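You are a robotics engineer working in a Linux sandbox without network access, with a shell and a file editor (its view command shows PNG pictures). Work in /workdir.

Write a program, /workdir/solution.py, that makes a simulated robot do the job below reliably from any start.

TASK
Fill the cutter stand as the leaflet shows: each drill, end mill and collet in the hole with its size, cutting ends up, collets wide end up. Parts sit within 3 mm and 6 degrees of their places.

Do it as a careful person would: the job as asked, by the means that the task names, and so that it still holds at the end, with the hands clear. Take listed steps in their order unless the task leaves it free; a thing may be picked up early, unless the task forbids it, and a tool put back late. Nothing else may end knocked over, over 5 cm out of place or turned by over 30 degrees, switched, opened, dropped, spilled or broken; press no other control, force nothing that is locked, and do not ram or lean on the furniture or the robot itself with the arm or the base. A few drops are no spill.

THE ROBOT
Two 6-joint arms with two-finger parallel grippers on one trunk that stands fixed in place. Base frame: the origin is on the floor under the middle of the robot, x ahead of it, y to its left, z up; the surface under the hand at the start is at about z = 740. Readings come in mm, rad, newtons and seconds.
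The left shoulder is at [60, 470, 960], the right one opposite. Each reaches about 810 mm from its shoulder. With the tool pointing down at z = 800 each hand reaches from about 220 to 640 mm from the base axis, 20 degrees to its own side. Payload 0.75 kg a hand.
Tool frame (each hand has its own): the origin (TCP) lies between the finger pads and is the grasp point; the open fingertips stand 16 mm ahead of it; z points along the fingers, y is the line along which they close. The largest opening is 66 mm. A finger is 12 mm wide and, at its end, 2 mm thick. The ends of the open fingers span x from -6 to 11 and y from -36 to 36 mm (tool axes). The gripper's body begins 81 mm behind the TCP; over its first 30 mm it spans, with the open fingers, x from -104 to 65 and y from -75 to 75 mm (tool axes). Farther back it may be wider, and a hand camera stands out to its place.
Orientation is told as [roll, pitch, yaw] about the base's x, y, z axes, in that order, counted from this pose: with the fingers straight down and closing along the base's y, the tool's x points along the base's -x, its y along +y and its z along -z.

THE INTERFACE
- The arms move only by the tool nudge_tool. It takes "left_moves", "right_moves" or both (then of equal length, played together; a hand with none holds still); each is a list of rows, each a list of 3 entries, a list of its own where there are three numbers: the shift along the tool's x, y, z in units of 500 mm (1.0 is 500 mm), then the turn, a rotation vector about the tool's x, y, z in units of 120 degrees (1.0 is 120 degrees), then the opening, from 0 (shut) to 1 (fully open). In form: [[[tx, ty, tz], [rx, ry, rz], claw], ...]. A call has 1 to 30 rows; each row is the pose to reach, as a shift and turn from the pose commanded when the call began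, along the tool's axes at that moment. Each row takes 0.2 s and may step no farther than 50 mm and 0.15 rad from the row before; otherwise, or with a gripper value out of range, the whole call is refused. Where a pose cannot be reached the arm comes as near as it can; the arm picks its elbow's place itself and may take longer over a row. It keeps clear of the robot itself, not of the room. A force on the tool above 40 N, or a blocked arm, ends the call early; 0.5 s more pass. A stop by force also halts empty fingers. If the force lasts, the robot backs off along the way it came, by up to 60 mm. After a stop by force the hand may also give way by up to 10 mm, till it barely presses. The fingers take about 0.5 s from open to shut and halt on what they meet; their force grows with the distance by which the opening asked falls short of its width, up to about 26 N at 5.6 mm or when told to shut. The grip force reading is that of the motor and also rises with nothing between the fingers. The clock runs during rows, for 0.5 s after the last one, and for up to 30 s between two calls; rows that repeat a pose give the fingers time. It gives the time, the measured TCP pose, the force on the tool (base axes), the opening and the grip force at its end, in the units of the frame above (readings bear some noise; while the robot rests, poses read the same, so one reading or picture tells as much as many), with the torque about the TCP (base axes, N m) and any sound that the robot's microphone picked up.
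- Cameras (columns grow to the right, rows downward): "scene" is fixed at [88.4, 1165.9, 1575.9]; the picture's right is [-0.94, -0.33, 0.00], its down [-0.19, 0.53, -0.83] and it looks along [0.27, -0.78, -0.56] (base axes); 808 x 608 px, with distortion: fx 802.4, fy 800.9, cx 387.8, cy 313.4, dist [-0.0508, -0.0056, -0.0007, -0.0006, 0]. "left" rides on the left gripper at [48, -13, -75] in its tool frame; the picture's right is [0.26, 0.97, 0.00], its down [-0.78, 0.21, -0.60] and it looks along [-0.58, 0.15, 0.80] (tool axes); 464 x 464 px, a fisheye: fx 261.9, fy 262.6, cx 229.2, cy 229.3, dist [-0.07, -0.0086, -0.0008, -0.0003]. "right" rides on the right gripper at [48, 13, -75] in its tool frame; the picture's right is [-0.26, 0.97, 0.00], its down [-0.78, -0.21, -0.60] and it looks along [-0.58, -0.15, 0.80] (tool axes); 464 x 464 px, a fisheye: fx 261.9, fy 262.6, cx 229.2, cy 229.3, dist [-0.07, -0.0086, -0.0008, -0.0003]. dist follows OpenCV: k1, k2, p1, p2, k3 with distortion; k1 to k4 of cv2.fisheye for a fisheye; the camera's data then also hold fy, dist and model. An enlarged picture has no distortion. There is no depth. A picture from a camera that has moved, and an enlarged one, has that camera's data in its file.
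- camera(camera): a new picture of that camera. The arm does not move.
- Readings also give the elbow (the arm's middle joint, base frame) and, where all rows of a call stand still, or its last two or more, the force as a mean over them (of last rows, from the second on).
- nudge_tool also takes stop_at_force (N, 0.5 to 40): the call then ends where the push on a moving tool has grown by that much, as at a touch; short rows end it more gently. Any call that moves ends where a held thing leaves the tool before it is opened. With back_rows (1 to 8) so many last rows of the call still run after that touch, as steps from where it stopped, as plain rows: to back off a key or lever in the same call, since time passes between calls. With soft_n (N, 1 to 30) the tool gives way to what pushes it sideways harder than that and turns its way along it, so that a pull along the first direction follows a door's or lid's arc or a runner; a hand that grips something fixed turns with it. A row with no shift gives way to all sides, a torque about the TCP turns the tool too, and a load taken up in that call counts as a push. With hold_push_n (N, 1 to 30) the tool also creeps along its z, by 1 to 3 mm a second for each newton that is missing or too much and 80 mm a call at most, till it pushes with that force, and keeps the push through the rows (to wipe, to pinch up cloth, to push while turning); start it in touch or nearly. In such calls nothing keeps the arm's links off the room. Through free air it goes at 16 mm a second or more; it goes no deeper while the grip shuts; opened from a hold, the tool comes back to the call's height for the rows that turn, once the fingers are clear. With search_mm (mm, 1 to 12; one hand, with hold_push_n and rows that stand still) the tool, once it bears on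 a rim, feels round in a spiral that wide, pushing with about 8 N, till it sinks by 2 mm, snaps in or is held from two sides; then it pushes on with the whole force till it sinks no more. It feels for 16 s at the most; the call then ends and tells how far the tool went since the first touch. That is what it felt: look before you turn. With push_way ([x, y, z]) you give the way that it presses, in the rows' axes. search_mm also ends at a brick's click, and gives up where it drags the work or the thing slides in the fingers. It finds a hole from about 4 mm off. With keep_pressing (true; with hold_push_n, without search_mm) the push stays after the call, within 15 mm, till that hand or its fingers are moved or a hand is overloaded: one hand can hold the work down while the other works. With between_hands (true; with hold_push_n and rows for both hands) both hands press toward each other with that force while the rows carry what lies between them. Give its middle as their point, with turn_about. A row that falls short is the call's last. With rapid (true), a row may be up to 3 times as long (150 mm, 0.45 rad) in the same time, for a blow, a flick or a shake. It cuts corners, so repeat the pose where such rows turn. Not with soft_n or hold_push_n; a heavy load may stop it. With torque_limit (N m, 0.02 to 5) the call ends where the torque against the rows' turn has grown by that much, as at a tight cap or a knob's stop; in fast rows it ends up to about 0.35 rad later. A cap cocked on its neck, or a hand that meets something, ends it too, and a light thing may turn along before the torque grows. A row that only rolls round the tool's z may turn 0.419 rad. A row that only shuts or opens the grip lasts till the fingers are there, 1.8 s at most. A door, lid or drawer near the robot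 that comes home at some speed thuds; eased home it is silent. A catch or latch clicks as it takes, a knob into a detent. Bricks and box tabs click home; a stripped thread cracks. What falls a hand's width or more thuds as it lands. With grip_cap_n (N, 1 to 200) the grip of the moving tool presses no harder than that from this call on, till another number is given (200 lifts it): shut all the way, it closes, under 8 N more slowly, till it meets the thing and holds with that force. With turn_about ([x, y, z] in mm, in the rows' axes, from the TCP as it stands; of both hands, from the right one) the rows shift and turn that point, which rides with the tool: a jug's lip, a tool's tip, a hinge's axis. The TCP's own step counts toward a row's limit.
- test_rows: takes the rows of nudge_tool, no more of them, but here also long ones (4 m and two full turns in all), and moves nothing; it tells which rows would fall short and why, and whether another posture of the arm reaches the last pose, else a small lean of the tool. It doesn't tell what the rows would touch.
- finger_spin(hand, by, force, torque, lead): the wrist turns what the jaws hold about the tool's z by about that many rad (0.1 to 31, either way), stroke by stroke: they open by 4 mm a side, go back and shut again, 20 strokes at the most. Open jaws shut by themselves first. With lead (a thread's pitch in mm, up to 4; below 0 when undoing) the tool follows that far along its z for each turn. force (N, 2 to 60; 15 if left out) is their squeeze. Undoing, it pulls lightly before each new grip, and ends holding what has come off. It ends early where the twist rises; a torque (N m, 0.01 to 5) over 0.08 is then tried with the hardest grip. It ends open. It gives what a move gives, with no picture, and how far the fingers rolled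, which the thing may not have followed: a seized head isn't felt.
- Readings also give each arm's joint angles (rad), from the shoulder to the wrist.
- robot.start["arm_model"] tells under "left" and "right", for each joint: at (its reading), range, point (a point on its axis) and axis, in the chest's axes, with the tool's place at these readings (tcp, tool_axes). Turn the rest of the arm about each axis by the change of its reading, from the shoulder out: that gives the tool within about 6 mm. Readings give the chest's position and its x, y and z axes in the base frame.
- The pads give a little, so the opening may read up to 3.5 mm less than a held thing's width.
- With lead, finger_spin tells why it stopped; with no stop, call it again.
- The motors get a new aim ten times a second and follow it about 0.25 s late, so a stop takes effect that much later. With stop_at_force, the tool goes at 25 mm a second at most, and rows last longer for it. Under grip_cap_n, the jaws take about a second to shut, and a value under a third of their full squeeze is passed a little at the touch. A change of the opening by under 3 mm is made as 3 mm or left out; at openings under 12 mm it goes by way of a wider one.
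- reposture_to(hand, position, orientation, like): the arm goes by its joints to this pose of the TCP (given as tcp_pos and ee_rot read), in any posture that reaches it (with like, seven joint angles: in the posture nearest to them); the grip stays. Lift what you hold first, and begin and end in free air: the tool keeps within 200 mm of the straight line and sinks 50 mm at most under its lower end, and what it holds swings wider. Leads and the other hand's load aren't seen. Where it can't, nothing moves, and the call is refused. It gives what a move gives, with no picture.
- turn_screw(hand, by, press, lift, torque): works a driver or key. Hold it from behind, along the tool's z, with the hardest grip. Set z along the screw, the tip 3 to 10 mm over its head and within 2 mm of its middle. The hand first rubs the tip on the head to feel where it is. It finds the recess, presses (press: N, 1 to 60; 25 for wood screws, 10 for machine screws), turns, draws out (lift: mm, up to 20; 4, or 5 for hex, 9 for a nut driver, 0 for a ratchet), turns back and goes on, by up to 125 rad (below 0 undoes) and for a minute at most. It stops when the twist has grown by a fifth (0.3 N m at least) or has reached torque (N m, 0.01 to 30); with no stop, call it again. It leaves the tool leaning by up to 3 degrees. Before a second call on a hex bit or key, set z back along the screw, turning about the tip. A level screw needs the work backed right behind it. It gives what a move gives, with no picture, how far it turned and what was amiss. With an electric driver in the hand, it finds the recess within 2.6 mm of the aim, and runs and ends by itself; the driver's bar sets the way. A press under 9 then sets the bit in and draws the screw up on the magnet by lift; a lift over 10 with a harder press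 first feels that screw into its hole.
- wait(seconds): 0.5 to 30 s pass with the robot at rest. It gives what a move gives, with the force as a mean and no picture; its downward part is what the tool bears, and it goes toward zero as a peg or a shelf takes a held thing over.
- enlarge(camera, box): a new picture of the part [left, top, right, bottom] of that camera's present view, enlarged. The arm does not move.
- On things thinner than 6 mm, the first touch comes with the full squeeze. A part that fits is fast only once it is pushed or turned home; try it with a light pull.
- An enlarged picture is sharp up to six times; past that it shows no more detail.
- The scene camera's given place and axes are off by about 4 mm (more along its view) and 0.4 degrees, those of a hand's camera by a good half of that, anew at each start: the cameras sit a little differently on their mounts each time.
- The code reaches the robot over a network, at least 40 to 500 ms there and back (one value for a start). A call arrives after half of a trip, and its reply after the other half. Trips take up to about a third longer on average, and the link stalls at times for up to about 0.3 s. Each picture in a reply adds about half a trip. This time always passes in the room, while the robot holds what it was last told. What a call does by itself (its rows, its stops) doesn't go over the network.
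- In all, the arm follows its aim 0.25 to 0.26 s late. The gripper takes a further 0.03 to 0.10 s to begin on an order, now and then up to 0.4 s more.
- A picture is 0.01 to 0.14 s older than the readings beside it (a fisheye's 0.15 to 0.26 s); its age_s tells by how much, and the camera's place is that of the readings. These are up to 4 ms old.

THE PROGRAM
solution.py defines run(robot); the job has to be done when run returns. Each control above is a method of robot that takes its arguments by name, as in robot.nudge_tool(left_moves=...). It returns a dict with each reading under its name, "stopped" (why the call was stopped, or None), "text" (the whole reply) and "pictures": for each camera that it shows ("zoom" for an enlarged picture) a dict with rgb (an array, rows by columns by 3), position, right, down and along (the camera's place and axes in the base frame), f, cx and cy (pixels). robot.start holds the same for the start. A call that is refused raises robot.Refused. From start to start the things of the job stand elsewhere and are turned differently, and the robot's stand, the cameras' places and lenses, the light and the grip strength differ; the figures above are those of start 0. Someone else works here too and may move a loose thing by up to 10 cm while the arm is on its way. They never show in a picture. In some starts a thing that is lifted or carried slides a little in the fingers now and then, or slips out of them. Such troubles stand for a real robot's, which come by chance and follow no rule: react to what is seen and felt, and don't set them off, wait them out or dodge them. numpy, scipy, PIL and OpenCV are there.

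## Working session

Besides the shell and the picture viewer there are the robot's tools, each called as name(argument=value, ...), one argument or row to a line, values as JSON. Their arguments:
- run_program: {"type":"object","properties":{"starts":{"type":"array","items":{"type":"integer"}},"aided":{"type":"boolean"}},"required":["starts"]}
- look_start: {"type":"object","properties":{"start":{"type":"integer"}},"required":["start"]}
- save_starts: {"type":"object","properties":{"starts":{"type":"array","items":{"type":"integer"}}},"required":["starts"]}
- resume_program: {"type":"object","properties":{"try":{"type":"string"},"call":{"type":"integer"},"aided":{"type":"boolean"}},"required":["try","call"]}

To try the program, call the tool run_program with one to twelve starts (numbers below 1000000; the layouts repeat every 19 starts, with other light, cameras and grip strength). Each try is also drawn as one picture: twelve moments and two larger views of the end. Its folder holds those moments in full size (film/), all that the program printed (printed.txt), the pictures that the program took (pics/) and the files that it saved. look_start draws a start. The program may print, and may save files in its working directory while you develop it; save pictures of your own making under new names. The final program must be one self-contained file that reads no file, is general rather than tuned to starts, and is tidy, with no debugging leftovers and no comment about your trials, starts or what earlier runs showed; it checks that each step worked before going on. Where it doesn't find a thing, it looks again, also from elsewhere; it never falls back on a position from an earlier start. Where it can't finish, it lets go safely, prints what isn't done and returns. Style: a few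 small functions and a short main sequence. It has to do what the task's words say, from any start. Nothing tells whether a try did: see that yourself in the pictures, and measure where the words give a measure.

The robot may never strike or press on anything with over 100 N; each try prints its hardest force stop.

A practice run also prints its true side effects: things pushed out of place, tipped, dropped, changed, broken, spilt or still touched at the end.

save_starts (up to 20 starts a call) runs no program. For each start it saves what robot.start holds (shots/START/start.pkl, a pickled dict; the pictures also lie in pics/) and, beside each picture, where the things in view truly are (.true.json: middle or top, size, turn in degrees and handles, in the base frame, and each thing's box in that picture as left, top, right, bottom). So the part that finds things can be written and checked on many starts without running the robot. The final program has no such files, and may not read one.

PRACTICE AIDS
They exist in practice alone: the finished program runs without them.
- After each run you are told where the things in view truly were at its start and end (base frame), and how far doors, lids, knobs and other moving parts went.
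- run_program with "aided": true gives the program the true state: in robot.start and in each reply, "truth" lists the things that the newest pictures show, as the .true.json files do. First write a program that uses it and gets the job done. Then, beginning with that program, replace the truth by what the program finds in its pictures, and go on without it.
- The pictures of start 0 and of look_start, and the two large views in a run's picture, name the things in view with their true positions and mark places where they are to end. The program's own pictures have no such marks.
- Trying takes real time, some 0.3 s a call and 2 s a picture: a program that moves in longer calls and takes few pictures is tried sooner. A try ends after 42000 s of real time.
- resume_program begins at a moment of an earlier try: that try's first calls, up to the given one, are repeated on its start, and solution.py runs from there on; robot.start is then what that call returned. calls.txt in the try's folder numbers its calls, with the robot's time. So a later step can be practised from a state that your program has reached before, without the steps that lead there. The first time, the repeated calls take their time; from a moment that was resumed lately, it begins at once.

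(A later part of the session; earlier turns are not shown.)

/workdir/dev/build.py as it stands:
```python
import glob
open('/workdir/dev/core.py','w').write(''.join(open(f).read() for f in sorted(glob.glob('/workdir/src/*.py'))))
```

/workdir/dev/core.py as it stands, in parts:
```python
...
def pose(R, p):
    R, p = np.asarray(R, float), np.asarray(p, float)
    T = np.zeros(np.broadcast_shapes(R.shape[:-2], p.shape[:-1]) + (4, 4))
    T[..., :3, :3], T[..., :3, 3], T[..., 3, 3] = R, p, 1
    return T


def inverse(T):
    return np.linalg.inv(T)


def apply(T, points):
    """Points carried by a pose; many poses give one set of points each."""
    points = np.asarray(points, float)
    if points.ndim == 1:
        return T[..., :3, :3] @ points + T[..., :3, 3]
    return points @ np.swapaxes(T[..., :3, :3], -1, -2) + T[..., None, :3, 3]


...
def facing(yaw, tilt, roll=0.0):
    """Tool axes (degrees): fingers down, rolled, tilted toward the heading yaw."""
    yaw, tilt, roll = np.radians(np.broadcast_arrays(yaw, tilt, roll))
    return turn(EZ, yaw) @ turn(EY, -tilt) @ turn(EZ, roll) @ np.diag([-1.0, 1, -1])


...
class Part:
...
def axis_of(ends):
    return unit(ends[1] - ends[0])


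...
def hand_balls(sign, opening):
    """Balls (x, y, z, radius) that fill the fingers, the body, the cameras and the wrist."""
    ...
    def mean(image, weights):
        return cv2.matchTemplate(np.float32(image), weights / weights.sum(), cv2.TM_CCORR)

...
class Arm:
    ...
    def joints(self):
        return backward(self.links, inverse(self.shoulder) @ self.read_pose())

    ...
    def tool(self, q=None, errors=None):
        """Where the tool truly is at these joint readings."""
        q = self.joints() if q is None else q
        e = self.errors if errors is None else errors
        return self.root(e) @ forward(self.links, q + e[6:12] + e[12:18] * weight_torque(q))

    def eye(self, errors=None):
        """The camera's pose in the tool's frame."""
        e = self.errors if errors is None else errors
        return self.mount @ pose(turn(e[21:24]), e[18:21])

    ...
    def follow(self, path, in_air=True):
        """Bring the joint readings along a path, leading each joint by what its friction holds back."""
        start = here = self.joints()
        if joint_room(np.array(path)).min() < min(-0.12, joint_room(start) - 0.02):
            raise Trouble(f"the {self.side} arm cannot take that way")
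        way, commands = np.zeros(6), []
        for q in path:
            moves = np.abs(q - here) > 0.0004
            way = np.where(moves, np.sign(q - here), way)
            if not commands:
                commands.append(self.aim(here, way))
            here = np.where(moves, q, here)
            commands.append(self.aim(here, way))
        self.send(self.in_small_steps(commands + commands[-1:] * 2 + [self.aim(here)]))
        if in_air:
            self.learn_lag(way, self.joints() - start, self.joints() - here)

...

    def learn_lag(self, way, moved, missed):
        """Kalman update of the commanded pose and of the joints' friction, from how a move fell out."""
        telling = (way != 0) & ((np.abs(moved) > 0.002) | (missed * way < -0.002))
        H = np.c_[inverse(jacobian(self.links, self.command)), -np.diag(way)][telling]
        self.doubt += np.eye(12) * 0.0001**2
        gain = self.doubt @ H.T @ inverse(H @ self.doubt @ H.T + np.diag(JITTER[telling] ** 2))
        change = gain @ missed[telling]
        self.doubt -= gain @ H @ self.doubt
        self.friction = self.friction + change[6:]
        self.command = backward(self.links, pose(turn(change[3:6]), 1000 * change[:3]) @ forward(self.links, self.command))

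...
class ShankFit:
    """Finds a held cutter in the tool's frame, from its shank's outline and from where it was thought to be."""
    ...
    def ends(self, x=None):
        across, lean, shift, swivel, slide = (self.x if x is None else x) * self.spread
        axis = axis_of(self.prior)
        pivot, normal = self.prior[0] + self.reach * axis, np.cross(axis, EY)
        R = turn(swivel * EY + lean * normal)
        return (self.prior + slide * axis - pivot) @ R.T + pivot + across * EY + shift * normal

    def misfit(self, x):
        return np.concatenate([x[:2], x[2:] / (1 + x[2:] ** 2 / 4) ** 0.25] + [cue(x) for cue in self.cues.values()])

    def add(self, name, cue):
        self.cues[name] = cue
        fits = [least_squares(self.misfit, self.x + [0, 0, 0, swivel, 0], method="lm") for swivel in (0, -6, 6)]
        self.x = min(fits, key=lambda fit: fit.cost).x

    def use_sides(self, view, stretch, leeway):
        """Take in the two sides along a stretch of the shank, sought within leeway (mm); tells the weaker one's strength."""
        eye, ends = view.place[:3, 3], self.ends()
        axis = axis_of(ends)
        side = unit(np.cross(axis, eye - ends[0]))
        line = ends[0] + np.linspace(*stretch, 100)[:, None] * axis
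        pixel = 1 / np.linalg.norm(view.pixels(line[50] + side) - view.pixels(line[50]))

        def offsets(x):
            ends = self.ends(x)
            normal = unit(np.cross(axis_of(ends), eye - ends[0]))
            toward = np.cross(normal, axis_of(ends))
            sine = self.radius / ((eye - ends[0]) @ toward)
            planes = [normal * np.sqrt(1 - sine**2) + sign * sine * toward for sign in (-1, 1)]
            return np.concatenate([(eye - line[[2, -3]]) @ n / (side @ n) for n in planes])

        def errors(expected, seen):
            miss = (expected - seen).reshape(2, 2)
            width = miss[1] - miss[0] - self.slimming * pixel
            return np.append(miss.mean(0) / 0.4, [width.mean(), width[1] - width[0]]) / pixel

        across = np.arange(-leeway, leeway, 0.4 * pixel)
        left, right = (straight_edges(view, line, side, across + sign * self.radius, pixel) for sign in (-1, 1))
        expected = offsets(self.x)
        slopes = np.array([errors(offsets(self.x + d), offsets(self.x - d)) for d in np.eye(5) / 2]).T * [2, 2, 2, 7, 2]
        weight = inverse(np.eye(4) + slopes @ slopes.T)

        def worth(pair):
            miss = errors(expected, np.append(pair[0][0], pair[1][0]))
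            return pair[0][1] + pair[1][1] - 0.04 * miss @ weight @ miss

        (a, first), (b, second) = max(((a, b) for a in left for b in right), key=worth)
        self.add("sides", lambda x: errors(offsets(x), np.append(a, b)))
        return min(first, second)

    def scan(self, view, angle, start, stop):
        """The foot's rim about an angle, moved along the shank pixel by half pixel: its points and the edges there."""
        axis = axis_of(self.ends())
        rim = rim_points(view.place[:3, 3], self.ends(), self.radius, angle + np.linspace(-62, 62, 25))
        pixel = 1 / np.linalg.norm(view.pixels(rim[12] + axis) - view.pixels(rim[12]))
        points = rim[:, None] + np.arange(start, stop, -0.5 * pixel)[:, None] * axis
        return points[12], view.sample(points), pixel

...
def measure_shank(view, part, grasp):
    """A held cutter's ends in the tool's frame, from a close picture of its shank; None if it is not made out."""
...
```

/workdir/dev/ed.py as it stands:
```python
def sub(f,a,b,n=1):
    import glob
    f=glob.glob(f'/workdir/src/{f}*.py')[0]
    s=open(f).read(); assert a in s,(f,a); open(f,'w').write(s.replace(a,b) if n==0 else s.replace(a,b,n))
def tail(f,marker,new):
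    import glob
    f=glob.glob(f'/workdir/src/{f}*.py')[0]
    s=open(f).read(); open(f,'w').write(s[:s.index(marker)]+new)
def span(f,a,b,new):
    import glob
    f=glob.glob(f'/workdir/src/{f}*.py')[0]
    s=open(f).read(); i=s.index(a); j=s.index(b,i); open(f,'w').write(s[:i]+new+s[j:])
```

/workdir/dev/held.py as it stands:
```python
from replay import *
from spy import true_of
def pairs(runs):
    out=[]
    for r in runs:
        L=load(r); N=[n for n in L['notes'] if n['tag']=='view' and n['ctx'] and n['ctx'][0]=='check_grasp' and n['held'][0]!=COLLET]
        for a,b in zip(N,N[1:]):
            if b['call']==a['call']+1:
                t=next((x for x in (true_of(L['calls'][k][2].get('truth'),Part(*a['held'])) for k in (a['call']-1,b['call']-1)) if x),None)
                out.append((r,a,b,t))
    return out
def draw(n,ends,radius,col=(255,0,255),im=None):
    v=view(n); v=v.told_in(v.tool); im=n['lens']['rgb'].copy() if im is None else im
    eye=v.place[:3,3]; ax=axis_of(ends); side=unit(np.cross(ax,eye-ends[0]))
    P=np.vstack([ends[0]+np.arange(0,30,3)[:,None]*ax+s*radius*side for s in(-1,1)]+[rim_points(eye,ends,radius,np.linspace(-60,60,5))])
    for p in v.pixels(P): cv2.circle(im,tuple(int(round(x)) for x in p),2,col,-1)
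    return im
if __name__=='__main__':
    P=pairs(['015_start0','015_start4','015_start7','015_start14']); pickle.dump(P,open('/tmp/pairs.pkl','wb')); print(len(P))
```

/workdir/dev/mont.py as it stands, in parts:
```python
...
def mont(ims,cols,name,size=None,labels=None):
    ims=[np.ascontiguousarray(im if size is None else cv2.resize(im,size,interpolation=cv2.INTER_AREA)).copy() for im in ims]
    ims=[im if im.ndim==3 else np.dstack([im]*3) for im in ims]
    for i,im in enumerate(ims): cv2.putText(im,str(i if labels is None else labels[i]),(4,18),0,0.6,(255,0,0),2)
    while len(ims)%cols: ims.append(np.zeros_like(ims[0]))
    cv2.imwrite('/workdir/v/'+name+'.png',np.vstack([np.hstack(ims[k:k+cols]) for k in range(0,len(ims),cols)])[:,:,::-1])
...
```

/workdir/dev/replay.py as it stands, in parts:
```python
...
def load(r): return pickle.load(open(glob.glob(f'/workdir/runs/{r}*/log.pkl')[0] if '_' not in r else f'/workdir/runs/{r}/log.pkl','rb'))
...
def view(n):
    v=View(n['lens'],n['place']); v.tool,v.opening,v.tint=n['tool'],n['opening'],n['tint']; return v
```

View /workdir/start0/pics/000_scene.png

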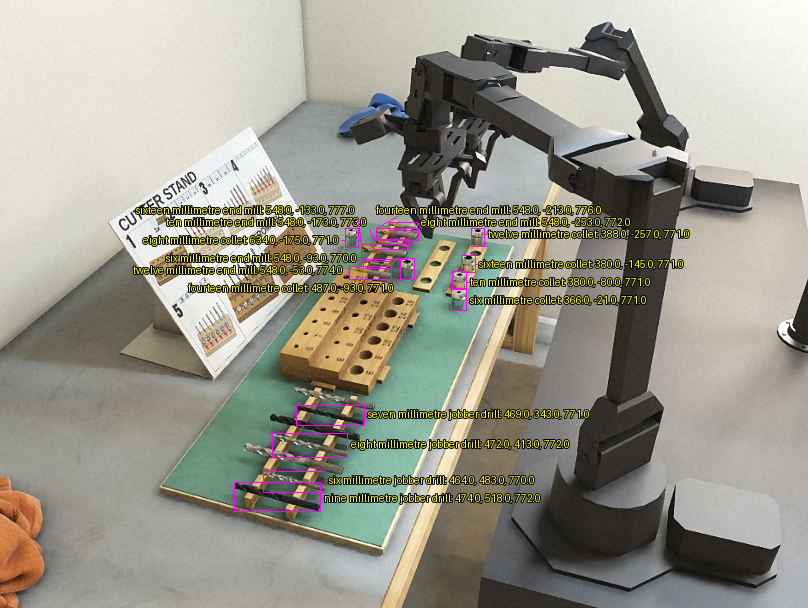

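```bash
cd /workdir; ls runs/015_start4 runs/015_start0; grep -n "PRINT\|!!\|hand over\|set down\|real time" runs/015_start*/out.txt | cut -c1-220 | head -120; cat runs/021_start4/out.txt | cut -c1-200 | tail -60
```

```text
runs/015_start0:
calls.txt
film
film.png
log.pkl
out.txt
pics
printed.txt
snaps.pkl
solution.py

runs/015_start4:
calls.txt
film
film.png
log.pkl
out.txt
pics
printed.txt
snaps.pkl
solution.py
runs/015_start0/out.txt:48:[183] PRINT Trouble: the 9 mm drill does not go into its hole
runs/015_start0/out.txt:101:[369]   hand over
runs/015_start0/out.txt:110:[407]   hand over
runs/015_start0/out.txt:119:[446]   hand over
runs/015_start0/out.txt:128:[481]   hand over
runs/015_start0/out.txt:139:[526]   hand over
runs/015_start0/out.txt:152:[574]   hand over
runs/015_start0/out.txt:154:[587] PRINT Trouble: the fingers shut to 15.1 mm on the 6 mm end mill
runs/015_start0/out.txt:155:[589]   hand over
runs/015_start0/out.txt:176:[663]   set down [-120. -150.    0.]
runs/015_start0/out.txt:195:[722]   set down [-120. -150.    0.]
runs/015_start0/out.txt:217:[793] PRINT All parts stand in their holes.
runs/015_start0/out.txt:218:[793] real time 1683
runs/015_start14/out.txt:37:[149] PRINT Trouble: the fingers shut to 5.5 mm on the 8 mm drill
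runs/015_start14/out.txt:102:[355]   hand over
runs/015_start14/out.txt:115:[402]   hand over
runs/015_start14/out.txt:124:[439]   hand over
runs/015_start14/out.txt:133:[477]   hand over
runs/015_start14/out.txt:142:[514]   hand over
runs/015_start14/out.txt:157:[568]   hand over
runs/015_start14/out.txt:167:[608]   set down [-150.  -60.    0.]
runs/015_start14/out.txt:179:[645]   set down [-150. -150.    0.]
runs/015_start14/out.txt:198:[703]   set down [-120. -150.    0.]
runs/015_start14/out.txt:220:[778] PRINT All parts stand in their holes.
runs/015_start14/out.txt:221:[778] real time 1690
runs/015_start4/out.txt:34:[128]   set down [-120.  -15.    0.]
runs/015_start4/out.txt:60:[216] PRINT Trouble: the 8 mm drill does not go into its hole
runs/015_start4/out.txt:77:[269] PRINT Trouble: the 8 mm drill does not go into its hole
runs/015_start4/out.txt:94:[321] PRINT Trouble: the 8 mm drill does not go into its hole
runs/015_start4/out.txt:159:[545]   hand over
runs/015_start4/out.txt:170:[590]   hand over
runs/015_start4/out.txt:179:[629]   hand over
runs/015_start4/out.txt:188:[666]   hand over
runs/015_start4/out.txt:198:[704]   set down [-150.   75.    0.]
runs/015_start4/out.txt:210:[743]   set down [-120.   75.    0.]
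runs/015_start4/out.txt:242:[851]   !! right hand out of reach, approached as far as the arm can: row 6 (row 6: the arm would meet the robot's body; short by 6.0 mm and 0.017 rad)
runs/015_start4/out.txt:243:[851] PRINT Trouble: the right arm stopped: out of reach
runs/015_start4/out.txt:247:[860]   !! right hand out of reach, approached as far as the arm can: row 3 (row 3: the arm would meet the robot's body; short by 4.0 mm and 0.0 rad)
runs/015_start4/out.txt:248:[860] PRINT Trouble: the right arm stopped: out of reach
runs/015_start4/out.txt:252:[869]   !! right hand out of reach, approached as far as the arm can: row 4 (row 4: the arm would meet the robot's body; short by 6.0 mm and 0.0 rad)
runs/015_start4/out.txt:253:[869] PRINT Trouble: the right arm stopped: out of reach
runs/015_start4/out.txt:257:[877]   !! right hand out of reach, approached as far as the arm can: row 3 (row 3: the arm would meet the robot's body; short by 6.0 mm and 0.0 rad)
runs/015_start4/out.txt:258:[877] PRINT Trouble: the right arm stopped: out of reach
runs/015_start4/out.txt:262:[886]   !! right hand out of reach, approached as far as the arm can: row 5 (row 5: the arm would meet the robot's body; short by 6.0 mm and 0.0 rad)
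runs/015_start4/out.txt:263:[886] PRINT Trouble: the right arm stopped: out of reach
runs/015_start4/out.txt:267:[895]   !! right hand out of reach, approached as far as the arm can: row 3 (row 3: the arm would meet the robot's body; short by 4.0 mm and 0.0 rad)
runs/015_start4/out.txt:268:[895] PRINT Trouble: the right arm stopped: out of reach
runs/015_start4/out.txt:269:[899] PRINT Not in the stand: 16 mm collet
runs/015_start4/out.txt:270:[899] real time 1785
runs/015_start7/out.txt:79:[285] PRINT Trouble: the 12 mm drill does not go into its hole
runs/015_start7/out.txt:100:[356]   hand over
runs/015_start7/out.txt:111:[400]   hand over
runs/015_start7/out.txt:120:[437]   hand over
runs/015_start7/out.txt:129:[476]   hand over
runs/015_start7/out.txt:138:[515]   hand over
runs/015_start7/out.txt:147:[551]   hand over
runs/015_start7/out.txt:157:[590]   set down [-150.  -60.    0.]
runs/015_start7/out.txt:169:[627]   set down [-120.  -60.    0.]
runs/015_start7/out.txt:192:[703] PRINT Trouble: the 14 mm collet is not where it was
runs/015_start7/out.txt:209:[755] PRINT All parts stand in their holes.
runs/015_start7/out.txt:210:[755] real time 1566
[109]   held l [0.88, 0.77, 0.8, 0.65] foot moved [-0.2 -0.3 -1.5] gap 6.8
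[112] V1 in2 off [ 0.0  0.0] hover [ 0.3 -0.5  6.1] end [ 0.1  1.1 -2.9] [ 1.6  0.1 -6.4]
[116]   held l [0.88, 0.77, 0.79, 0.79] foot moved [ 0.4 -0.1 -0.4] gap 6.8
[119] V2 in2 off [ 0.0  0.0] hover [ 0.8 -1.6  8.0] end [ 1.7 -0.5 -1.7] [ 1.2  0.4 -5.7]
[123]   held l [0.9, 0.77, 0.77, 0.65] foot moved [ 0.2  0.4  0.8] gap 6.8
[126] V3 in2 off [ 0.0  0.0] hover [-0.8  0.2  2.8] end [ 1.4  0.8 -3.5] [ 1.6  0.9 -6.4]
[130]   held l [0.87, 0.95, 0.77, 0.93] foot moved [-0.3 -0.1  1.2] gap 6.8
[132] V0 IN  off [ 1.1 -0.7] hover [-1.0  0.6  4.2] end [ 1.8  0.4 -4.3] 
[136]   held l [0.87, 0.9, 0.79, 0.89] foot moved [ 0.0  0.1  0.4] gap 6.8
[138] V1 IN  off [ 1.1 -0.7] hover [ 0.6  1.7  4.2] end [ 2.0  1.2 -3.7] 
[142]   held l [0.88, 0.94, 0.76, 0.89] foot moved [-0.1 -0.1  0.8] gap 6.8
[145] V2 in2 off [ 1.1 -0.7] hover [-0.1 -1.3  5.7] end [ 2.7 -0.4 -3.1] [ 3.1  0.3 -6.3]
[149]   held l [0.9, 0.9, 0.81, 0.87] foot moved [-0.1  0.1 -0.5] gap 6.8
[151] V3 IN  off [ 1.1 -0.7] hover [ 0.7  0.1  6.0] end [ 2.4  0.7 -4.5] 
[155]   held l [0.89, 0.95, 0.8, 0.86] foot moved [-0.1 -0.4 -1.6] gap 6.8
[158] V0 in2 off [-0.5  1.9] hover [-0.0  1.0  5.1] end [ 0.8  0.5 -2.8] [-0.5  0.1 -6.6]
[162]   held l [0.88, 0.94, 0.77, 0.93] foot moved [-0.9  0.3  2.2] gap 6.8
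[165] V1 in2 off [-0.5  1.9] hover [-0.6 -0.1  4.0] end [ 3.2  1.6 -0.9] [-0.9  1.3 -5.5]
[169]   held l [0.9, 0.93, 0.8, 0.88] foot moved [-1.4 -0.2  1.0] gap 6.6
[172] V2 in2 off [-0.5  1.9] hover [-0.6 -0.3  4.5] end [ 0.8  0.7 -2.0] [ 0.4  0.7 -5.6]
[176]   held l [0.9, 0.85, 0.81, 0.75] foot moved [-0.1 -0.1 -0.1] gap 6.8
[179] V3 in2 off [-0.5  1.9] hover [ 0.4 -0.5  5.1] end [ 0.5  0.6 -3.0] [-0.3  0.9 -6.9]
[183]   held l [0.91, 0.85, 0.81, 0.76] foot moved [-0.4 -0.1  0.5] gap 6.8
[186] V0 in2 off [-0.6 -1.2] hover [-0.4  0.2  4.5] end [ 1.4 -3.0 -0.2] [ 1.8 -0.4 -6.1]
[190]   held l [0.9, 0.85, 0.82, 0.75] foot moved [ 0.9  0.3 -0.7] gap 6.8
[193] V1 in2 off [-0.6 -1.2] hover [ 0.4 -0.1  4.8] end [ 1.4 -1.6 -0.8] [ 1.4  0.0 -6.3]
[197]   held l [0.9, 0.9, 0.81, 0.82] foot moved [ 0.3  0.1 -0.6] gap 6.8
[200] V2 no  off [-0.6 -1.2] hover [ 0.1 -0.5  4.9] end [ 0.6 -0.5 -1.4] [ 3.2 -0.6 -2.0]
[204] V3 no  off [-0.6 -1.2] hover [ 0.3 -0.9  5.6] end [ 0.6 -2.8 -0.7] [ 1.9 -5.4 -0.7]
[208]   held l [0.91, 0.85, 0.82, 0.74] foot moved [ 1.0 -0.1 -1.7] gap 6.8
[210] V0 IN  off [ 0.0  0.0] hover [ 0.5 -0.3  5.9] end [ 0.5  0.4 -5.0] 
[214]   held l [0.89, 0.93, 0.8, 0.86] foot moved [-0.5 -0.3  0.2] gap 6.8
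[217] V1 no  off [ 0.0  0.0] hover [-0.5 -0.4  6.7] end [ 2.9  0.3 -0.7] [ 2.0 -0.1 -2.4]
[221] V2 in2 off [ 0.0  0.0] hover [ 0.2 -1.6  6.4] end [ 1.7  0.1 -3.3] [ 1.5 -0.4 -5.4]
[225]   held l [0.9, 0.86, 0.83, 0.79] foot moved [ 0.4  0.5  0.4] gap 6.8
[228] V3 in2 off [ 0.0  0.0] hover [ 0.1  1.1  3.8] end [ 1.5 -0.3 -1.9] [ 1.2  0.3 -7.0]
[232]   held l [0.9, 0.94, 0.81, 0.85] foot moved [-0.1 -0.3 -2.2] gap 6.8
[235] V0 in2 off [-1.2  0.5] hover [-0.1  0.0  6.1] end [ 0.4 -0.2 -1.3] [-0.3 -0.2 -5.8]
[239]   held l [0.88, 0.78, 0.77, 0.65] foot moved [ 0.3  0.0 -0.8] gap 6.8
[242] V1 in2 off [-1.2  0.5] hover [-0.6 -0.3  5.3] end [ 0.0  0.5 -2.6] [ 0.7  0.1 -4.3]
[246]   held l [0.88, 0.75, 0.79, 0.66] foot moved [ 0.7  0.0  0.4] gap 6.8
[249] V2 in2 off [-1.2  0.5] hover [-0.1 -0.9  4.7] end [ 0.6  0.7 -1.7] [-0.0  0.6 -6.8]
[253]   held l [0.87, 0.77, 0.79, 0.74] foot moved [-0.3  0.0  0.9] gap 6.8
[256] V3 in2 off [-1.2  0.5] hover [-0.6 -1.3  5.3] end [ 0.4 -0.2 -1.8] [ 0.1  0.4 -5.5]
[260]   held l [0.88, 0.88, 0.81, 0.87] foot moved [-0.1  0.2  0.3] gap 6.8
[263] V0 no  off [ 0.8 -1.8] hover [-0.0 -1.8  6.6] end [ 2.8 -3.1 -0.3] [ 4.1 -4.5 -0.9]
[267] V1 in2 off [ 0.8 -1.8] hover [ 0.2  0.7  5.0] end [ 2.7 -0.1 -3.1] [ 2.0  0.0 -6.3]
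[271]   held l [0.87, 0.72, 0.8, 0.73] foot moved [ 0.6 -0.0 -1.0] gap 6.8
[274] V2 no  off [ 0.8 -1.8] hover [-0.7 -0.3  6.4] end [ 3.1 -3.3 -0.7] [ 3.7 -4.3 -1.0]
[278] V3 no  off [ 0.8 -1.8] hover [-0.0 -1.4  5.3] end [ 2.1 -2.4 -0.9] [ 3.7 -4.7 -1.0]
[282]   held l [0.88, 0.82, 0.78, 0.82] foot moved [ 0.0 -0.1 -0.4] gap 6.8
[285] V0 in2 off [ 0.4  1.2] hover [ 0.6  1.2  5.3] end [ 1.4  0.1 -2.0] [ 1.6  0.2 -4.9]
[289]   held l [0.89, 0.95, 0.75, 0.93] foot moved [ 0.1  0.2  1.5] gap 6.8
[292] V1 in2 off [ 0.4  1.2] hover [-0.6 -1.1  3.8] end [ 1.8  1.1 -2.8] [ 1.0  0.1 -6.4]
[296]   held l [0.89, 0.8, 0.76, 0.72] foot moved [-0.7 -0.1  0.1] gap 6.8
[299] V2 in2 off [ 0.4  1.2] hover [ 0.2 -0.5  4.1] end [ 1.8  1.8 -1.0] [ 0.8  0.4 -6.0]
[303]   held l [0.88, 0.95, 0.76, 0.94] foot moved [-0.1  0.1  1.7] gap 6.8
[306] V3 in2 off [ 0.4  1.2] hover [ 0.2 -1.6  6.0] end [ 1.2  2.7 -1.6] [ 2.5  0.4 -5.6]
[307] [ 4.3  3.0  2.4  1.5  2.5  2.3]
[307] real time 1138
```

```bash
cd /workdir/dev; cat > /tmp/e.py <<'EOF'
from ed import *
sub('40_arm','''            self.learn_lag(way, self.joints() - start, self.joints() - here)''','''            self.learn_lag(way * ((here - start) * way > 0.006), self.joints() - here)''')
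sub('40_arm','''    def learn_lag(self, way, moved, missed):
        """Kalman update of the commanded pose and of the joints' friction, from how a move fell out."""
        telling = (way != 0) & ((np.abs(moved) > 0.002) | (missed * way < -0.002))
''','''    def learn_lag(self, way, missed):
        """Kalman update of the commanded pose and of the joints' friction, from how a move fell out."""
        telling = way != 0
''')
sub('40_arm','self.doubt += np.eye(12) * 0.0001**2','self.doubt[:6, :6] += np.eye(6) * 0.0001**2')
sub('45_outline','''        return np.concatenate([x[:2], x[2:] / (1 + x[2:] ** 2 / 4) ** 0.25] + [cue(x) for cue in self.cues.values()])''','''        return np.concatenate([x[:3], x[3:] / (1 + x[3:] ** 2 / 4) ** 0.25] + [cue(x) for cue in self.cues.values()])''')
sub('45_outline','for swivel in (0, -6, 6)]','for swivel in (0, -10, 10)]')
sub('45_outline','''        slopes = np.array([errors(offsets(self.x + d), offsets(self.x - d)) for d in np.eye(5) / 2]).T * [2, 2, 2, 7, 2]
        weight = inverse(np.eye(4) + slopes @ slopes.T)

        def worth(pair):
            miss = errors(expected, np.append(pair[0][0], pair[1][0]))
            return pair[0][1] + pair[1][1] - 0.04 * miss @ weight @ miss
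''','''        slopes = np.array([errors(offsets(self.x + d), offsets(self.x - d)) for d in np.eye(5) / 2]).T
        firm, swivelled = (inverse(np.eye(4) + slopes * [2, 2, 2, swivel, 2] @ slopes.T) for swivel in (2, 50))

        def worth(pair):
            miss = errors(expected, np.append(pair[0][0], pair[1][0]))
            return pair[0][1] + pair[1][1] - 0.04 * min(miss @ firm @ miss, miss @ swivelled @ miss + 8)
''')
EOF
python3 /tmp/e.py && python3 build.py; ls /tmp/pairs.pkl || python3 held.py; python3 t42.py; cat t43.py
```

```text
/tmp/pairs.pkl
t0 372 16 mm end mill [ 0.8  2.4 -0.2 -6.1  0.2  1.8 -1.6 -2.9]
   perturbed t0 428 14 mm end mill 0.35 0 [nan nan nan]
   perturbed t0 544 8 mm end mill 0.2 2 [ 0.4 -0.6 -3.2]
t4 253 8 mm drill [ 0.8  0.1 -0.3 -8.9  0.5 -0.1 -2.5 -6.6]
   perturbed t4 259 8 mm drill 0.0 7 [-0.3 -0.3 -3.5]
t4 265 8 mm drill [ 0.8  1.2 -0.3 -9.7  1.2 -0.8 -2.2 -2.2]
   perturbed t4 299 8 mm drill 0.1 0 [-0.1 -0.4 -3.1]
none 015_start4 684 6 mm end mill 0.6822398688919978
   perturbed t7 156 8 mm drill 0.2 1 [ 0.1 -0.4 -3.2]
   perturbed t7 480 10 mm end mill -0.35 1 [-2.  -1.1  5.6]
none 015_start14 378 16 mm end mill 0.6353540471714842
   perturbed 14 421 14 mm end mill 0.35 0 [nan nan nan]
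41.645512104034424
mean [ 0.   0.1 -0.4  0.3 -0.4  0.2  0.4] sd [0.5 0.5 1.6 0.7 0.4 0.7 1.4] strength [0.8 0.8 0.8 0.8 0.8 0.8 0.8 0.8]
 pert median [0.  0.1 0.9]
mean [ 0.3  0.2 -0.4  0.  -0.1 -0.1 -0. ] sd [1.  0.8 1.3 0.6 0.5 0.5 0.9] strength [0.6 0.6 0.6 0.6 0.6 0.7 0.7 0.7]
 pert median [0.1 0.1 0.6]
from held import *
P=pickle.load(open('/tmp/pairs.pkl','rb')); ims=[];lab=[]
want=[('t0',372),('t4',253),('t4',265),('t4',632),('t4',684),('t0',428),('14',421),('t7',480)]
F=[]; add=ShankFit.add
def g(self,n,c):
    add(self,n,c); F.append(self.ends()); print('   ',n,self.x*self.spread*[1,57,1,57,1],'cost %.1f'%(self.misfit(self.x)**2).sum(),self.misfit(self.x)[5:])
ShankFit.add=g
for r,a,b,t in P:
    if (r[-2:],a['call']) in want[:5]:
        part=Part(*a['held']); print(r,a['call'],part); F.clear(); e=measure_shank(view(b),part,a['grasp'])
        ims.append(draw(b,F[-1],part.radius,(0,255,0),draw(b,a['grasp'],part.radius))); lab.append(r[-2:]+' %d'%a['call'])
mont(ims,5,'a',(380,380),lab)Traceback (most recent call last):
  File "/tmp/e.py", line 1, in <module>
    from ed import *
ModuleNotFoundError: No module named 'ed'
```

```bash
cd /workdir/dev; PYTHONPATH=/workdir/dev python3 /tmp/e.py && python3 build.py; python3 t42.py
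```

```text
   perturbed t0 297 12 mm drill 0.1 1 [nan nan nan]
   perturbed t0 428 14 mm end mill 0.35 0 [nan nan nan]
   perturbed t0 610 6 mm end mill 0.2 2 [ 0.6 -0.3 -3. ]
   perturbed t4 229 8 mm drill 0.2 0 [ 0.  -0.6 -7.1]
t4 265 8 mm drill [ 0.8  1.3  0.1 -3.7  1.9 -0.8 -0.5  3.9]
   perturbed t4 299 8 mm drill 0.1 0 [-0.1 -0.5 -3.1]
none 015_start4 684 6 mm end mill 0.6822398688919978
   perturbed t7 382 16 mm end mill -0.35 0 [nan nan nan]
   perturbed t7 480 10 mm end mill -0.35 1 [-2.1 -1.2  5.8]
   perturbed t7 533 8 mm end mill 0.35 0 [  0.8  -1.3 -21.6]
none 015_start14 378 16 mm end mill 0.6353540471714842
   perturbed 14 421 14 mm end mill 0.35 0 [nan nan nan]
   perturbed 14 459 12 mm end mill 0.35 1 [ -3.   -1.3 -18.4]
40.86848545074463
mean [ 0.   0.1 -0.2  0.3 -0.4  0.3  0.7] sd [0.5 0.5 1.  0.7 0.4 0.5 1.1] strength [0.8 0.8 0.8 0.8 0.8 0.8 0.8 0.8]
 pert median [0.  0.1 0.9]
mean [ 0.3  0.2 -0.3  0.  -0.2 -0.1  0.1] sd [1.  0.8 1.  0.6 0.5 0.4 0.7] strength [0.6 0.6 0.6 0.6 0.6 0.7 0.7 0.7]
 pert median [0.1 0.1 0.6]
```

```bash
cd /workdir/dev; sed -i "s/^want=.*/want=[('t4',265),('t4',684),('14',378),('t7',382),('t4',229)]/" t43.py; python3 t43.py
```

```text
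015_start4 229 8 mm drill
    sides [-0.   0.1  0.4  0.9  0. ] cost 0.6 [-0.   0.  -0.4  0.3]
    foot [-0.   0.1  0.4  0.9  0.1] cost 0.6 [-0.   0.  -0.4  0.3 -0. ]
    sides [-0.   0.   0.5  0.5 -0. ] cost 0.5 [ 0.  -0.  -0.4 -0.3  0. ]
    foot [-0.   0.   0.5  0.5 -0.1] cost 0.5 [ 0.  -0.  -0.4 -0.3  0. ]
    sides [-0.  -0.   0.4  0.6 -0.1] cost 0.3 [ 0.  -0.  -0.3 -0.1  0. ]
015_start4 265 8 mm drill
    sides [ 0.1 -0.   0.1  4.1 -0. ] cost 7.7 [ 0.  -0.  -0.1  2.2]
    foot [ 0.1 -0.   0.1  4.   0. ] cost 7.7 [ 0.  -0.  -0.1  2.2 -0. ]
    sides [ 0.1  0.1 -0.3  5.4  0.3] cost 8.9 [-0.   0.   0.2  2.1 -0. ]
    foot [ 0.1  0.1 -0.3  5.3  0.3] cost 8.9 [-0.   0.   0.2  2.1 -0. ]
    sides [0.2 0.1 1.3 2.7 0.1] cost 3.7 [-0.   0.  -1.1 -0.1 -0. ]
015_start4 684 6 mm end mill
    sides [  0.5  -4.4  -4.4 -10.7  -0. ] cost 74.0 [ 0.6 -0.6  4.3  2.5]
015_start7 382 16 mm end mill
    sides [-0.1  0.1  0.2  0.3  0. ] cost 0.1 [-0.   0.  -0.1 -0.1]
    foot [-0.1  0.1  0.2  0.2  0.3] cost 0.1 [-0.   0.  -0.2 -0.1 -0. ]
    sides [ 0.1  0.2 -0.1  0.5  0.4] cost 0.4 [-0.   0.  -0.1  0.5 -0. ]
    foot [ 0.1  0.2 -0.1  0.5  0.3] cost 0.4 [-0.   0.  -0.1  0.5 -0. ]
    sides [0.1 0.2 0.1 0.3 0.2] cost 0.1 [-0.   0.  -0.1  0.1 -0. ]
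015_start14 378 16 mm end mill
    sides [0.  0.1 0.6 0.8 0. ] cost 0.6 [-0.   0.  -0.2 -0.3]
```

View /workdir/v/a.png

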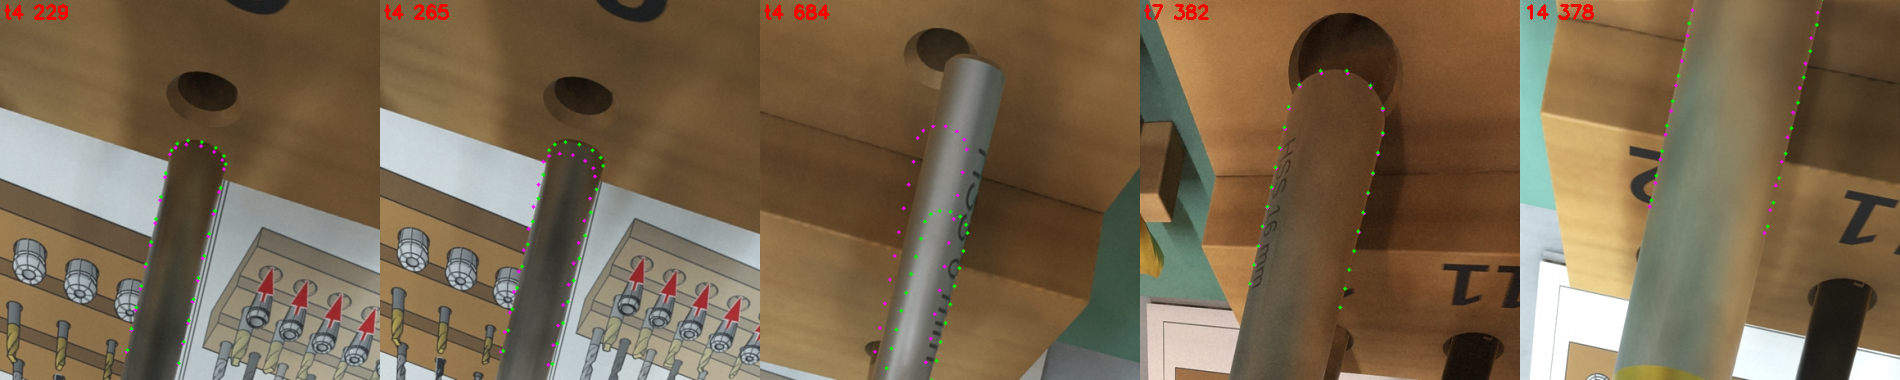

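```bash
cd /workdir/dev; cat > t44.py <<'EOF'
from held import *
P=pickle.load(open('/tmp/pairs.pkl','rb'))
se=core.straight_edges
def g(*a):
    r=se(*a); print('  edges',[(np.round(e,1).tolist(),round(float(s),2)) for e,s in r[:7]]); return r
core.straight_edges=g
for r,a,b,t in P:
    if (r[-2:],a['call'])==('t4',684):
        part=Part(*a['held']); v=view(b); print(a['grasp'],t, 'prior centre',apply(v.tool,a['grasp']).mean(0)+a['S'],'axis',v.tool[:3,:3]@axis_of(a['grasp']))
        c=apply(inverse(v.tool),np.array(t['centre'])-a['S']); print('true centre in tool',c,'prior',a['grasp'].mean(0))
        measure_shank(v,part,a['grasp'])
        f=ShankFit(part,a['grasp'],np.ones(5)); ims=[]
        for sw in(-.2,-.3,-.38,-.45): e=f.ends(np.array([0,0,0,sw,0])); ims.append(draw(b,e,3)); print(sw,e.mean(0))
        mont(ims,4,'a',(400,400))
EOF
python3 t44.py
```

```text
[[37.9  0.  39. ]
 [-4.9 -0.   1.4]] {'name': 'six millimetre end mill', 'centre': [410.0, 186.0, 831.0], 'size': [6.0, 6.0, 57.0], 'yaw': 33.0, 'tilt': 23, 'foot_top_z': [803.0, 859.0]} prior centre [416.8 186.9 828.6] axis [-0. -0.  1.]
true centre in tool [19.2 -0.8 13.5] prior [16.5  0.  20.2]
  edges [([-4.9, -3.8], 0.73), ([0.1, 1.3], 0.68), ([0.3, 1.2], 0.67), ([1.4, 1.1], 0.55), ([1.1, 0.5], 0.55), ([-2.5, -1.6], 0.54), ([1.1, 0.2], 0.54)]
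  edges [([0.1, 1.3], 0.68), ([2.2, 2.6], 0.63), ([2.1, 2.7], 0.62), ([1.5, 1.0], 0.55), ([1.6, 0.8], 0.55), ([1.1, 0.2], 0.54), ([0.0, 3.0], 0.54)]
-0.2 [13.2  0.  23.2]
-0.3 [11.3  0.  24.5]
-0.38 [ 9.8  0.  25.4]
-0.45 [ 8.4  0.  26. ]
```

View /workdir/v/a.png

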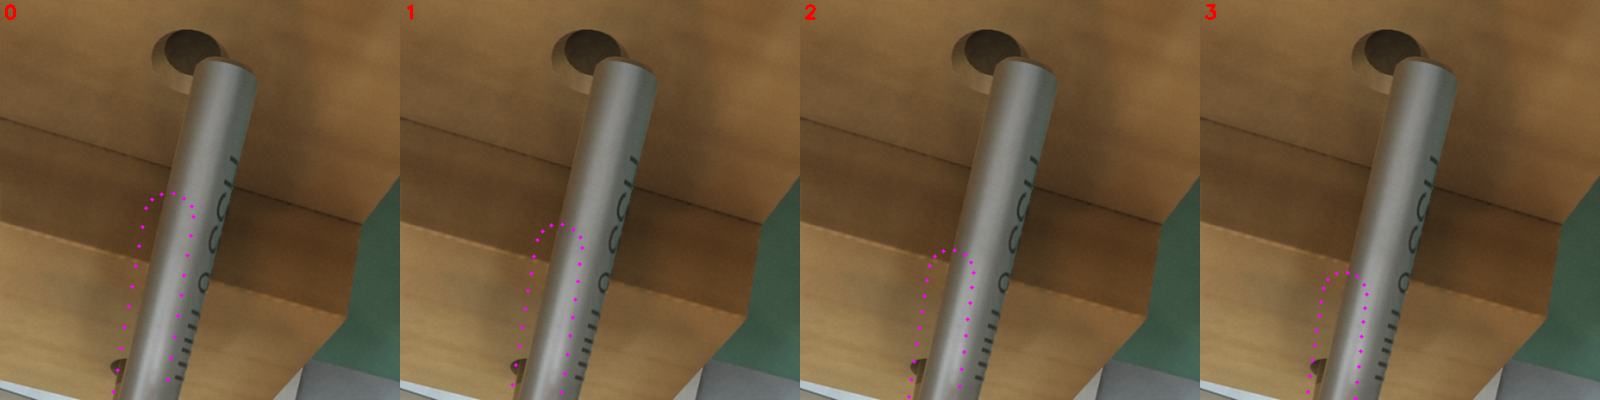

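```bash
cd /workdir/dev; export PYTHONPATH=/workdir/dev; cat > /tmp/e.py <<'EOF'
from ed import *
span('45_outline','''        expected = offsets(self.x)
''','''    def scan(''','''        pairs = np.array([np.append(a, b) for a, _ in left for b, _ in right])
        strengths = np.array([(a, b) for _, a in left for _, b in right])
        choice = (-np.inf,)
        for swivel in range(-12, 13, 3) if not self.cues else [0]:
            x = self.x + [0, 0, 0, swivel, 0]
            slopes = np.array([errors(offsets(x + d), offsets(x - d)) for d in np.eye(5) / 2])
            misses = np.array([errors(offsets(x), pair) for pair in pairs])
            doubts = (misses @ inverse(np.eye(4) + 3 * slopes.T @ slopes) * misses).sum(1)
            worth = strengths.sum(1) - 0.04 * doubts - 0.2 * (swivel != 0)
            choice = max(choice, (worth.max(), worth.argmax(), swivel))
        self.x[3] += choice[2]
        self.add("sides", lambda x: errors(offsets(x), pairs[choice[1]]))
        return strengths[choice[1]].min()

''')
span('45_outline','''        fits = [least_squares(self.misfit''','''    def use_sides(''','''        self.x = least_squares(self.misfit, self.x, method="lm").x

''')
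sub('45_outline','''            misses = np.array([errors(offsets(x), pair) for pair in pairs])
''','''            misses = errors(offsets(x), pairs)
''')
sub('45_outline','''            miss = (expected - seen).reshape(2, 2)
            width = miss[1] - miss[0] - self.slimming * pixel
            return np.append(miss.mean(0) / 0.4, [width.mean(), width[1] - width[0]]) / pixel
''','''            """How far the middle line is off at its two ends, and the width and its taper."""
            weights = np.array([[1.25, 0, -0.5, 1], [0, 1.25, -0.5, -1], [1.25, 0, 0.5, -1], [0, 1.25, 0.5, 1]])
            return (expected - seen) @ weights / pixel - [0, 0, self.slimming, 0]
''')
sub('45_outline','''            slopes = np.array([errors(offsets(x + d), offsets(x - d)) for d in np.eye(5) / 2])''','''            slopes = np.array([errors(offsets(x + d), 0) - errors(offsets(x - d), 0) for d in np.eye(5) / 2])''')
EOF
python3 /tmp/e.py && python3 build.py; python3 t42.py;  python3 t43.py
```

```text
Traceback (most recent call last):
  File "/workdir/dev/t42.py", line 1, in <module>
    from held import *
  File "/workdir/dev/held.py", line 1, in <module>
    from replay import *
  File "/workdir/dev/replay.py", line 3, in <module>
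    import core,pickle,numpy as np,glob
  File "/workdir/dev/core.py", line 11, in <module>
    import cv2
ModuleNotFoundError: No module named 'cv2'
Traceback (most recent call last):
  File "/workdir/dev/t43.py", line 1, in <module>
    from held import *
  File "/workdir/dev/held.py", line 1, in <module>
    from replay import *
  File "/workdir/dev/replay.py", line 3, in <module>
    import core,pickle,numpy as np,glob
  File "/workdir/dev/core.py", line 11, in <module>
    import cv2
ModuleNotFoundError: No module named 'cv2'
```

View /workdir/v/a.png

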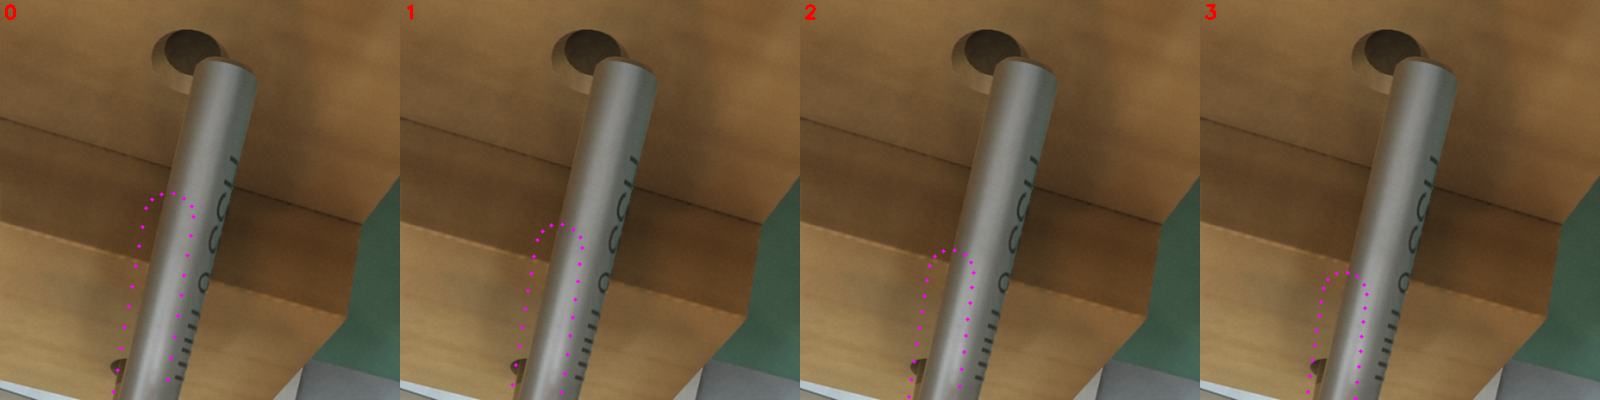

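```bash
cd /workdir/dev; python3 t42.py;  python3 t43.py
```

```text
   perturbed t0 297 12 mm drill 0.1 1 [nan nan nan]
   perturbed t0 428 14 mm end mill 0.35 0 [nan nan nan]
   perturbed t0 544 8 mm end mill 0.2 2 [ 0.4 -0.5 -3.1]
   perturbed t0 610 6 mm end mill 0.2 2 [ 0.6 -0.3 -3. ]
t4 265 8 mm drill [ 0.8  1.3  0.1 -4.   0.8 -0.5 -0.5  2.5]
   perturbed t4 265 8 mm drill 0.1 -1 [-0.1 -0.4 -5.7]
   perturbed t4 299 8 mm drill 0.1 0 [-0.1 -0.5 -3.1]
t4 684 6 mm end mill [  0.6   7.7  -0.2 -16.1   0.1  -0.5  -0.5   2.1]
   perturbed t7 376 16 mm end mill -0.35 0 [nan nan nan]
   perturbed 14 250 6 mm drill 0.35 1 [ 0.2 -0.5 -3.6]
none 015_start14 378 16 mm end mill 0.6353540471714842
19.194239854812622
mean [ 0.   0.1 -0.2  0.3 -0.4  0.2  0.7] sd [0.5 0.5 1.  0.7 0.4 0.5 1.1] strength [0.8 0.8 0.8 0.8 0.8 0.8 0.8 0.8]
 pert median [0.  0.1 0.8]
mean [ 0.4  0.2 -0.5  0.  -0.2 -0.1  0.2] sd [1.4 0.8 2.3 0.6 0.5 0.4 0.7] strength [0.6 0.6 0.6 0.6 0.6 0.6 0.7 0.7]
 pert median [0.1 0.1 0.6]
015_start4 229 8 mm drill
    sides [-0.   0.1  0.4  0.9  0. ] cost 0.6 [-0.   0.  -0.4  0.3]
    foot [-0.   0.1  0.4  0.9  0.1] cost 0.6 [-0.   0.  -0.4  0.3 -0. ]
    sides [-0.   0.   0.5  0.5 -0. ] cost 0.5 [ 0.  -0.  -0.4 -0.3  0. ]
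    foot [-0.   0.   0.5  0.5 -0.1] cost 0.5 [ 0.  -0.  -0.4 -0.3  0. ]
    sides [-0.  -0.   0.4  0.6 -0.1] cost 0.3 [ 0.  -0.  -0.3 -0.1  0. ]
015_start4 265 8 mm drill
    sides [0.4 0.4 2.  2.1 0. ] cost 7.6 [-0.1  0.1 -1.7 -1. ]
    foot [0.4 0.4 2.  2.  0.2] cost 7.6 [-0.1  0.1 -1.7 -1.  -0. ]
    sides [0.2 0.4 1.2 6.9 1.4] cost 9.8 [-0.1  0.1 -1.3  0.3 -0.1]
    foot [0.2 0.4 1.2 6.9 1.5] cost 9.8 [-0.1  0.1 -1.3  0.3 -0.1]
    sides [-0.1 -0.2  0.2  4.1  0.1] cost 4.6 [ 0.  -0.  -0.2  1.2 -0. ]
015_start4 684 6 mm end mill
    sides [-0.5 -0.6  0.3 18.1  0. ] cost 20.9 [ 0.1 -0.1 -0.2  1.5]
    foot [-0.5 -0.7  0.1 17.6  1. ] cost 21.3 [ 0.1 -0.1 -0.5  1.6 -0.1]
    sides [-0.4 -0.3 -0.4 20.5  1.5] cost 23.4 [ 0.  -0.1 -0.2  1.4 -0.1]
    foot [-0.4 -0.3 -0.4 20.5  1.5] cost 23.5 [ 0.  -0.1 -0.2  1.4 -0.1]
    sides [-0.4 -0.2 -0.5 20.9  1.5] cost 24.2 [ 0.  -0.  -0.1  1.5 -0.1]
015_start7 382 16 mm end mill
    sides [-0.1  0.1  0.2  0.3 -0. ] cost 0.1 [-0.   0.  -0.1 -0.1]
    foot [-0.1  0.1  0.2  0.2  0.3] cost 0.1 [-0.   0.  -0.2 -0.1 -0. ]
    sides [ 0.1  0.2 -0.1  0.5  0.4] cost 0.4 [-0.   0.  -0.1  0.5 -0. ]
    foot [ 0.1  0.2 -0.1  0.5  0.3] cost 0.4 [-0.   0.  -0.1  0.5 -0. ]
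    sides [0.1 0.2 0.1 0.3 0.2] cost 0.1 [-0.   0.  -0.1  0.1 -0. ]
015_start14 378 16 mm end mill
    sides [0.  0.1 0.6 0.8 0. ] cost 0.6 [-0.   0.  -0.2 -0.3]
```

```bash
cd /workdir/dev; cat > t45.py <<'EOF'
from replay import *
L=load('015_start4')
for k in (849,850,859,868):
    n,kw,r=L['calls'][k]
    T=pose(Rotation.from_euler('xyz',r['right_ee_rot']).as_matrix()@facing(0,0),r['right_tcp_pos'])
    B=hand_balls(-1,39); p=apply(T,B[:,:3]); lo=p[:,0]-B[:,3]
    i=np.argsort(lo)[:4]
    print(k,n,r['right_tcp_pos'],'z',T[:3,2],'x',T[:3,0],'elbow',r['right_elbow'],r['right_joint angles']); print(np.c_[p[i],B[i]])
print(L['calls'][850][2]['text'])
print(L['start']['arm_model']['right'])
EOF
python3 t45.py; sed -n 232,250p ../runs/015_start4/out.txt | cut -c1-200; ls ../runs/015_start4/film
```

```text
[818] take l 14 mm collet [-132.1 -136.5    0.  -132.1 -136.5   34. ]
[825]   collet 14 mm collet [-132.6 -135.5] [(np.float64(13.9), 0.97)] err [-0.4 -0.2  0. ] dtilt 0
[825]   pre [] err [-0.4 -0.2  0. ] dtilt 0
[828]   gap l 24.4
[834]   held l [] foot moved [0. 0. 0.] gap 24.4 err [ 0.9 -0.9  0.4] dtilt 1
[836]   enter True [-0.4  0.1 -7.8]
[842]   seated 14 mm collet True [] err [ 0.4 -1.   0. ] dtilt 0
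[842] take r 16 mm collet [-128.5 -275.3    0.  -128.5 -275.3   34. ]
[850]   collet 16 mm collet [-131.5 -275.3] [(np.float64(15.7), 0.96)] err [ 1.2 -0.1  0. ] dtilt 0
[850]   pre [] err [ 1.2 -0.1  0. ] dtilt 0
[851]   !! right hand out of reach, approached as far as the arm can: row 6 (row 6: the arm would meet the robot's body; short by 6.0 mm and 0.017 rad)
[851] PRINT Trouble: the right arm stopped: out of reach
[853] take r 16 mm collet [-130.8 -274.9    0.  -130.8 -274.9   34. ]
[859]   collet 16 mm collet [-131.3 -275.4] [(np.float64(15.7), 0.96)] err [1.3 0.1 0. ] dtilt 0
[859]   pre [] err [1.3 0.1 0. ] dtilt 0
[860]   !! right hand out of reach, approached as far as the arm can: row 3 (row 3: the arm would meet the robot's body; short by 4.0 mm and 0.0 rad)
[860] PRINT Trouble: the right arm stopped: out of reach
[862] take r 16 mm collet [-131.  -275.1    0.  -131.  -275.1   34. ]
[868]   collet 16 mm collet [-131.5 -275.1] [(np.float64(15.6), 0.96)] err [1.5 0.1 0. ] dtilt 0
00_0s.png
01_50s.png
02_93s.png
03_174s.png
04_277s.png
05_433s.png
06_597s.png
07_825s.png
08_1027s.png
09_1271s.png
10_1483s.png
11_1825s.pngTraceback (most recent call last):
  File "/workdir/dev/t45.py", line 5, in <module>
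    T=pose(Rotation.from_euler('xyz',r['right_ee_rot']).as_matrix()@facing(0,0),r['right_tcp_pos'])
                                     ~^^^^^^^^^^^^^^^^
KeyError: 'right_ee_rot'
```

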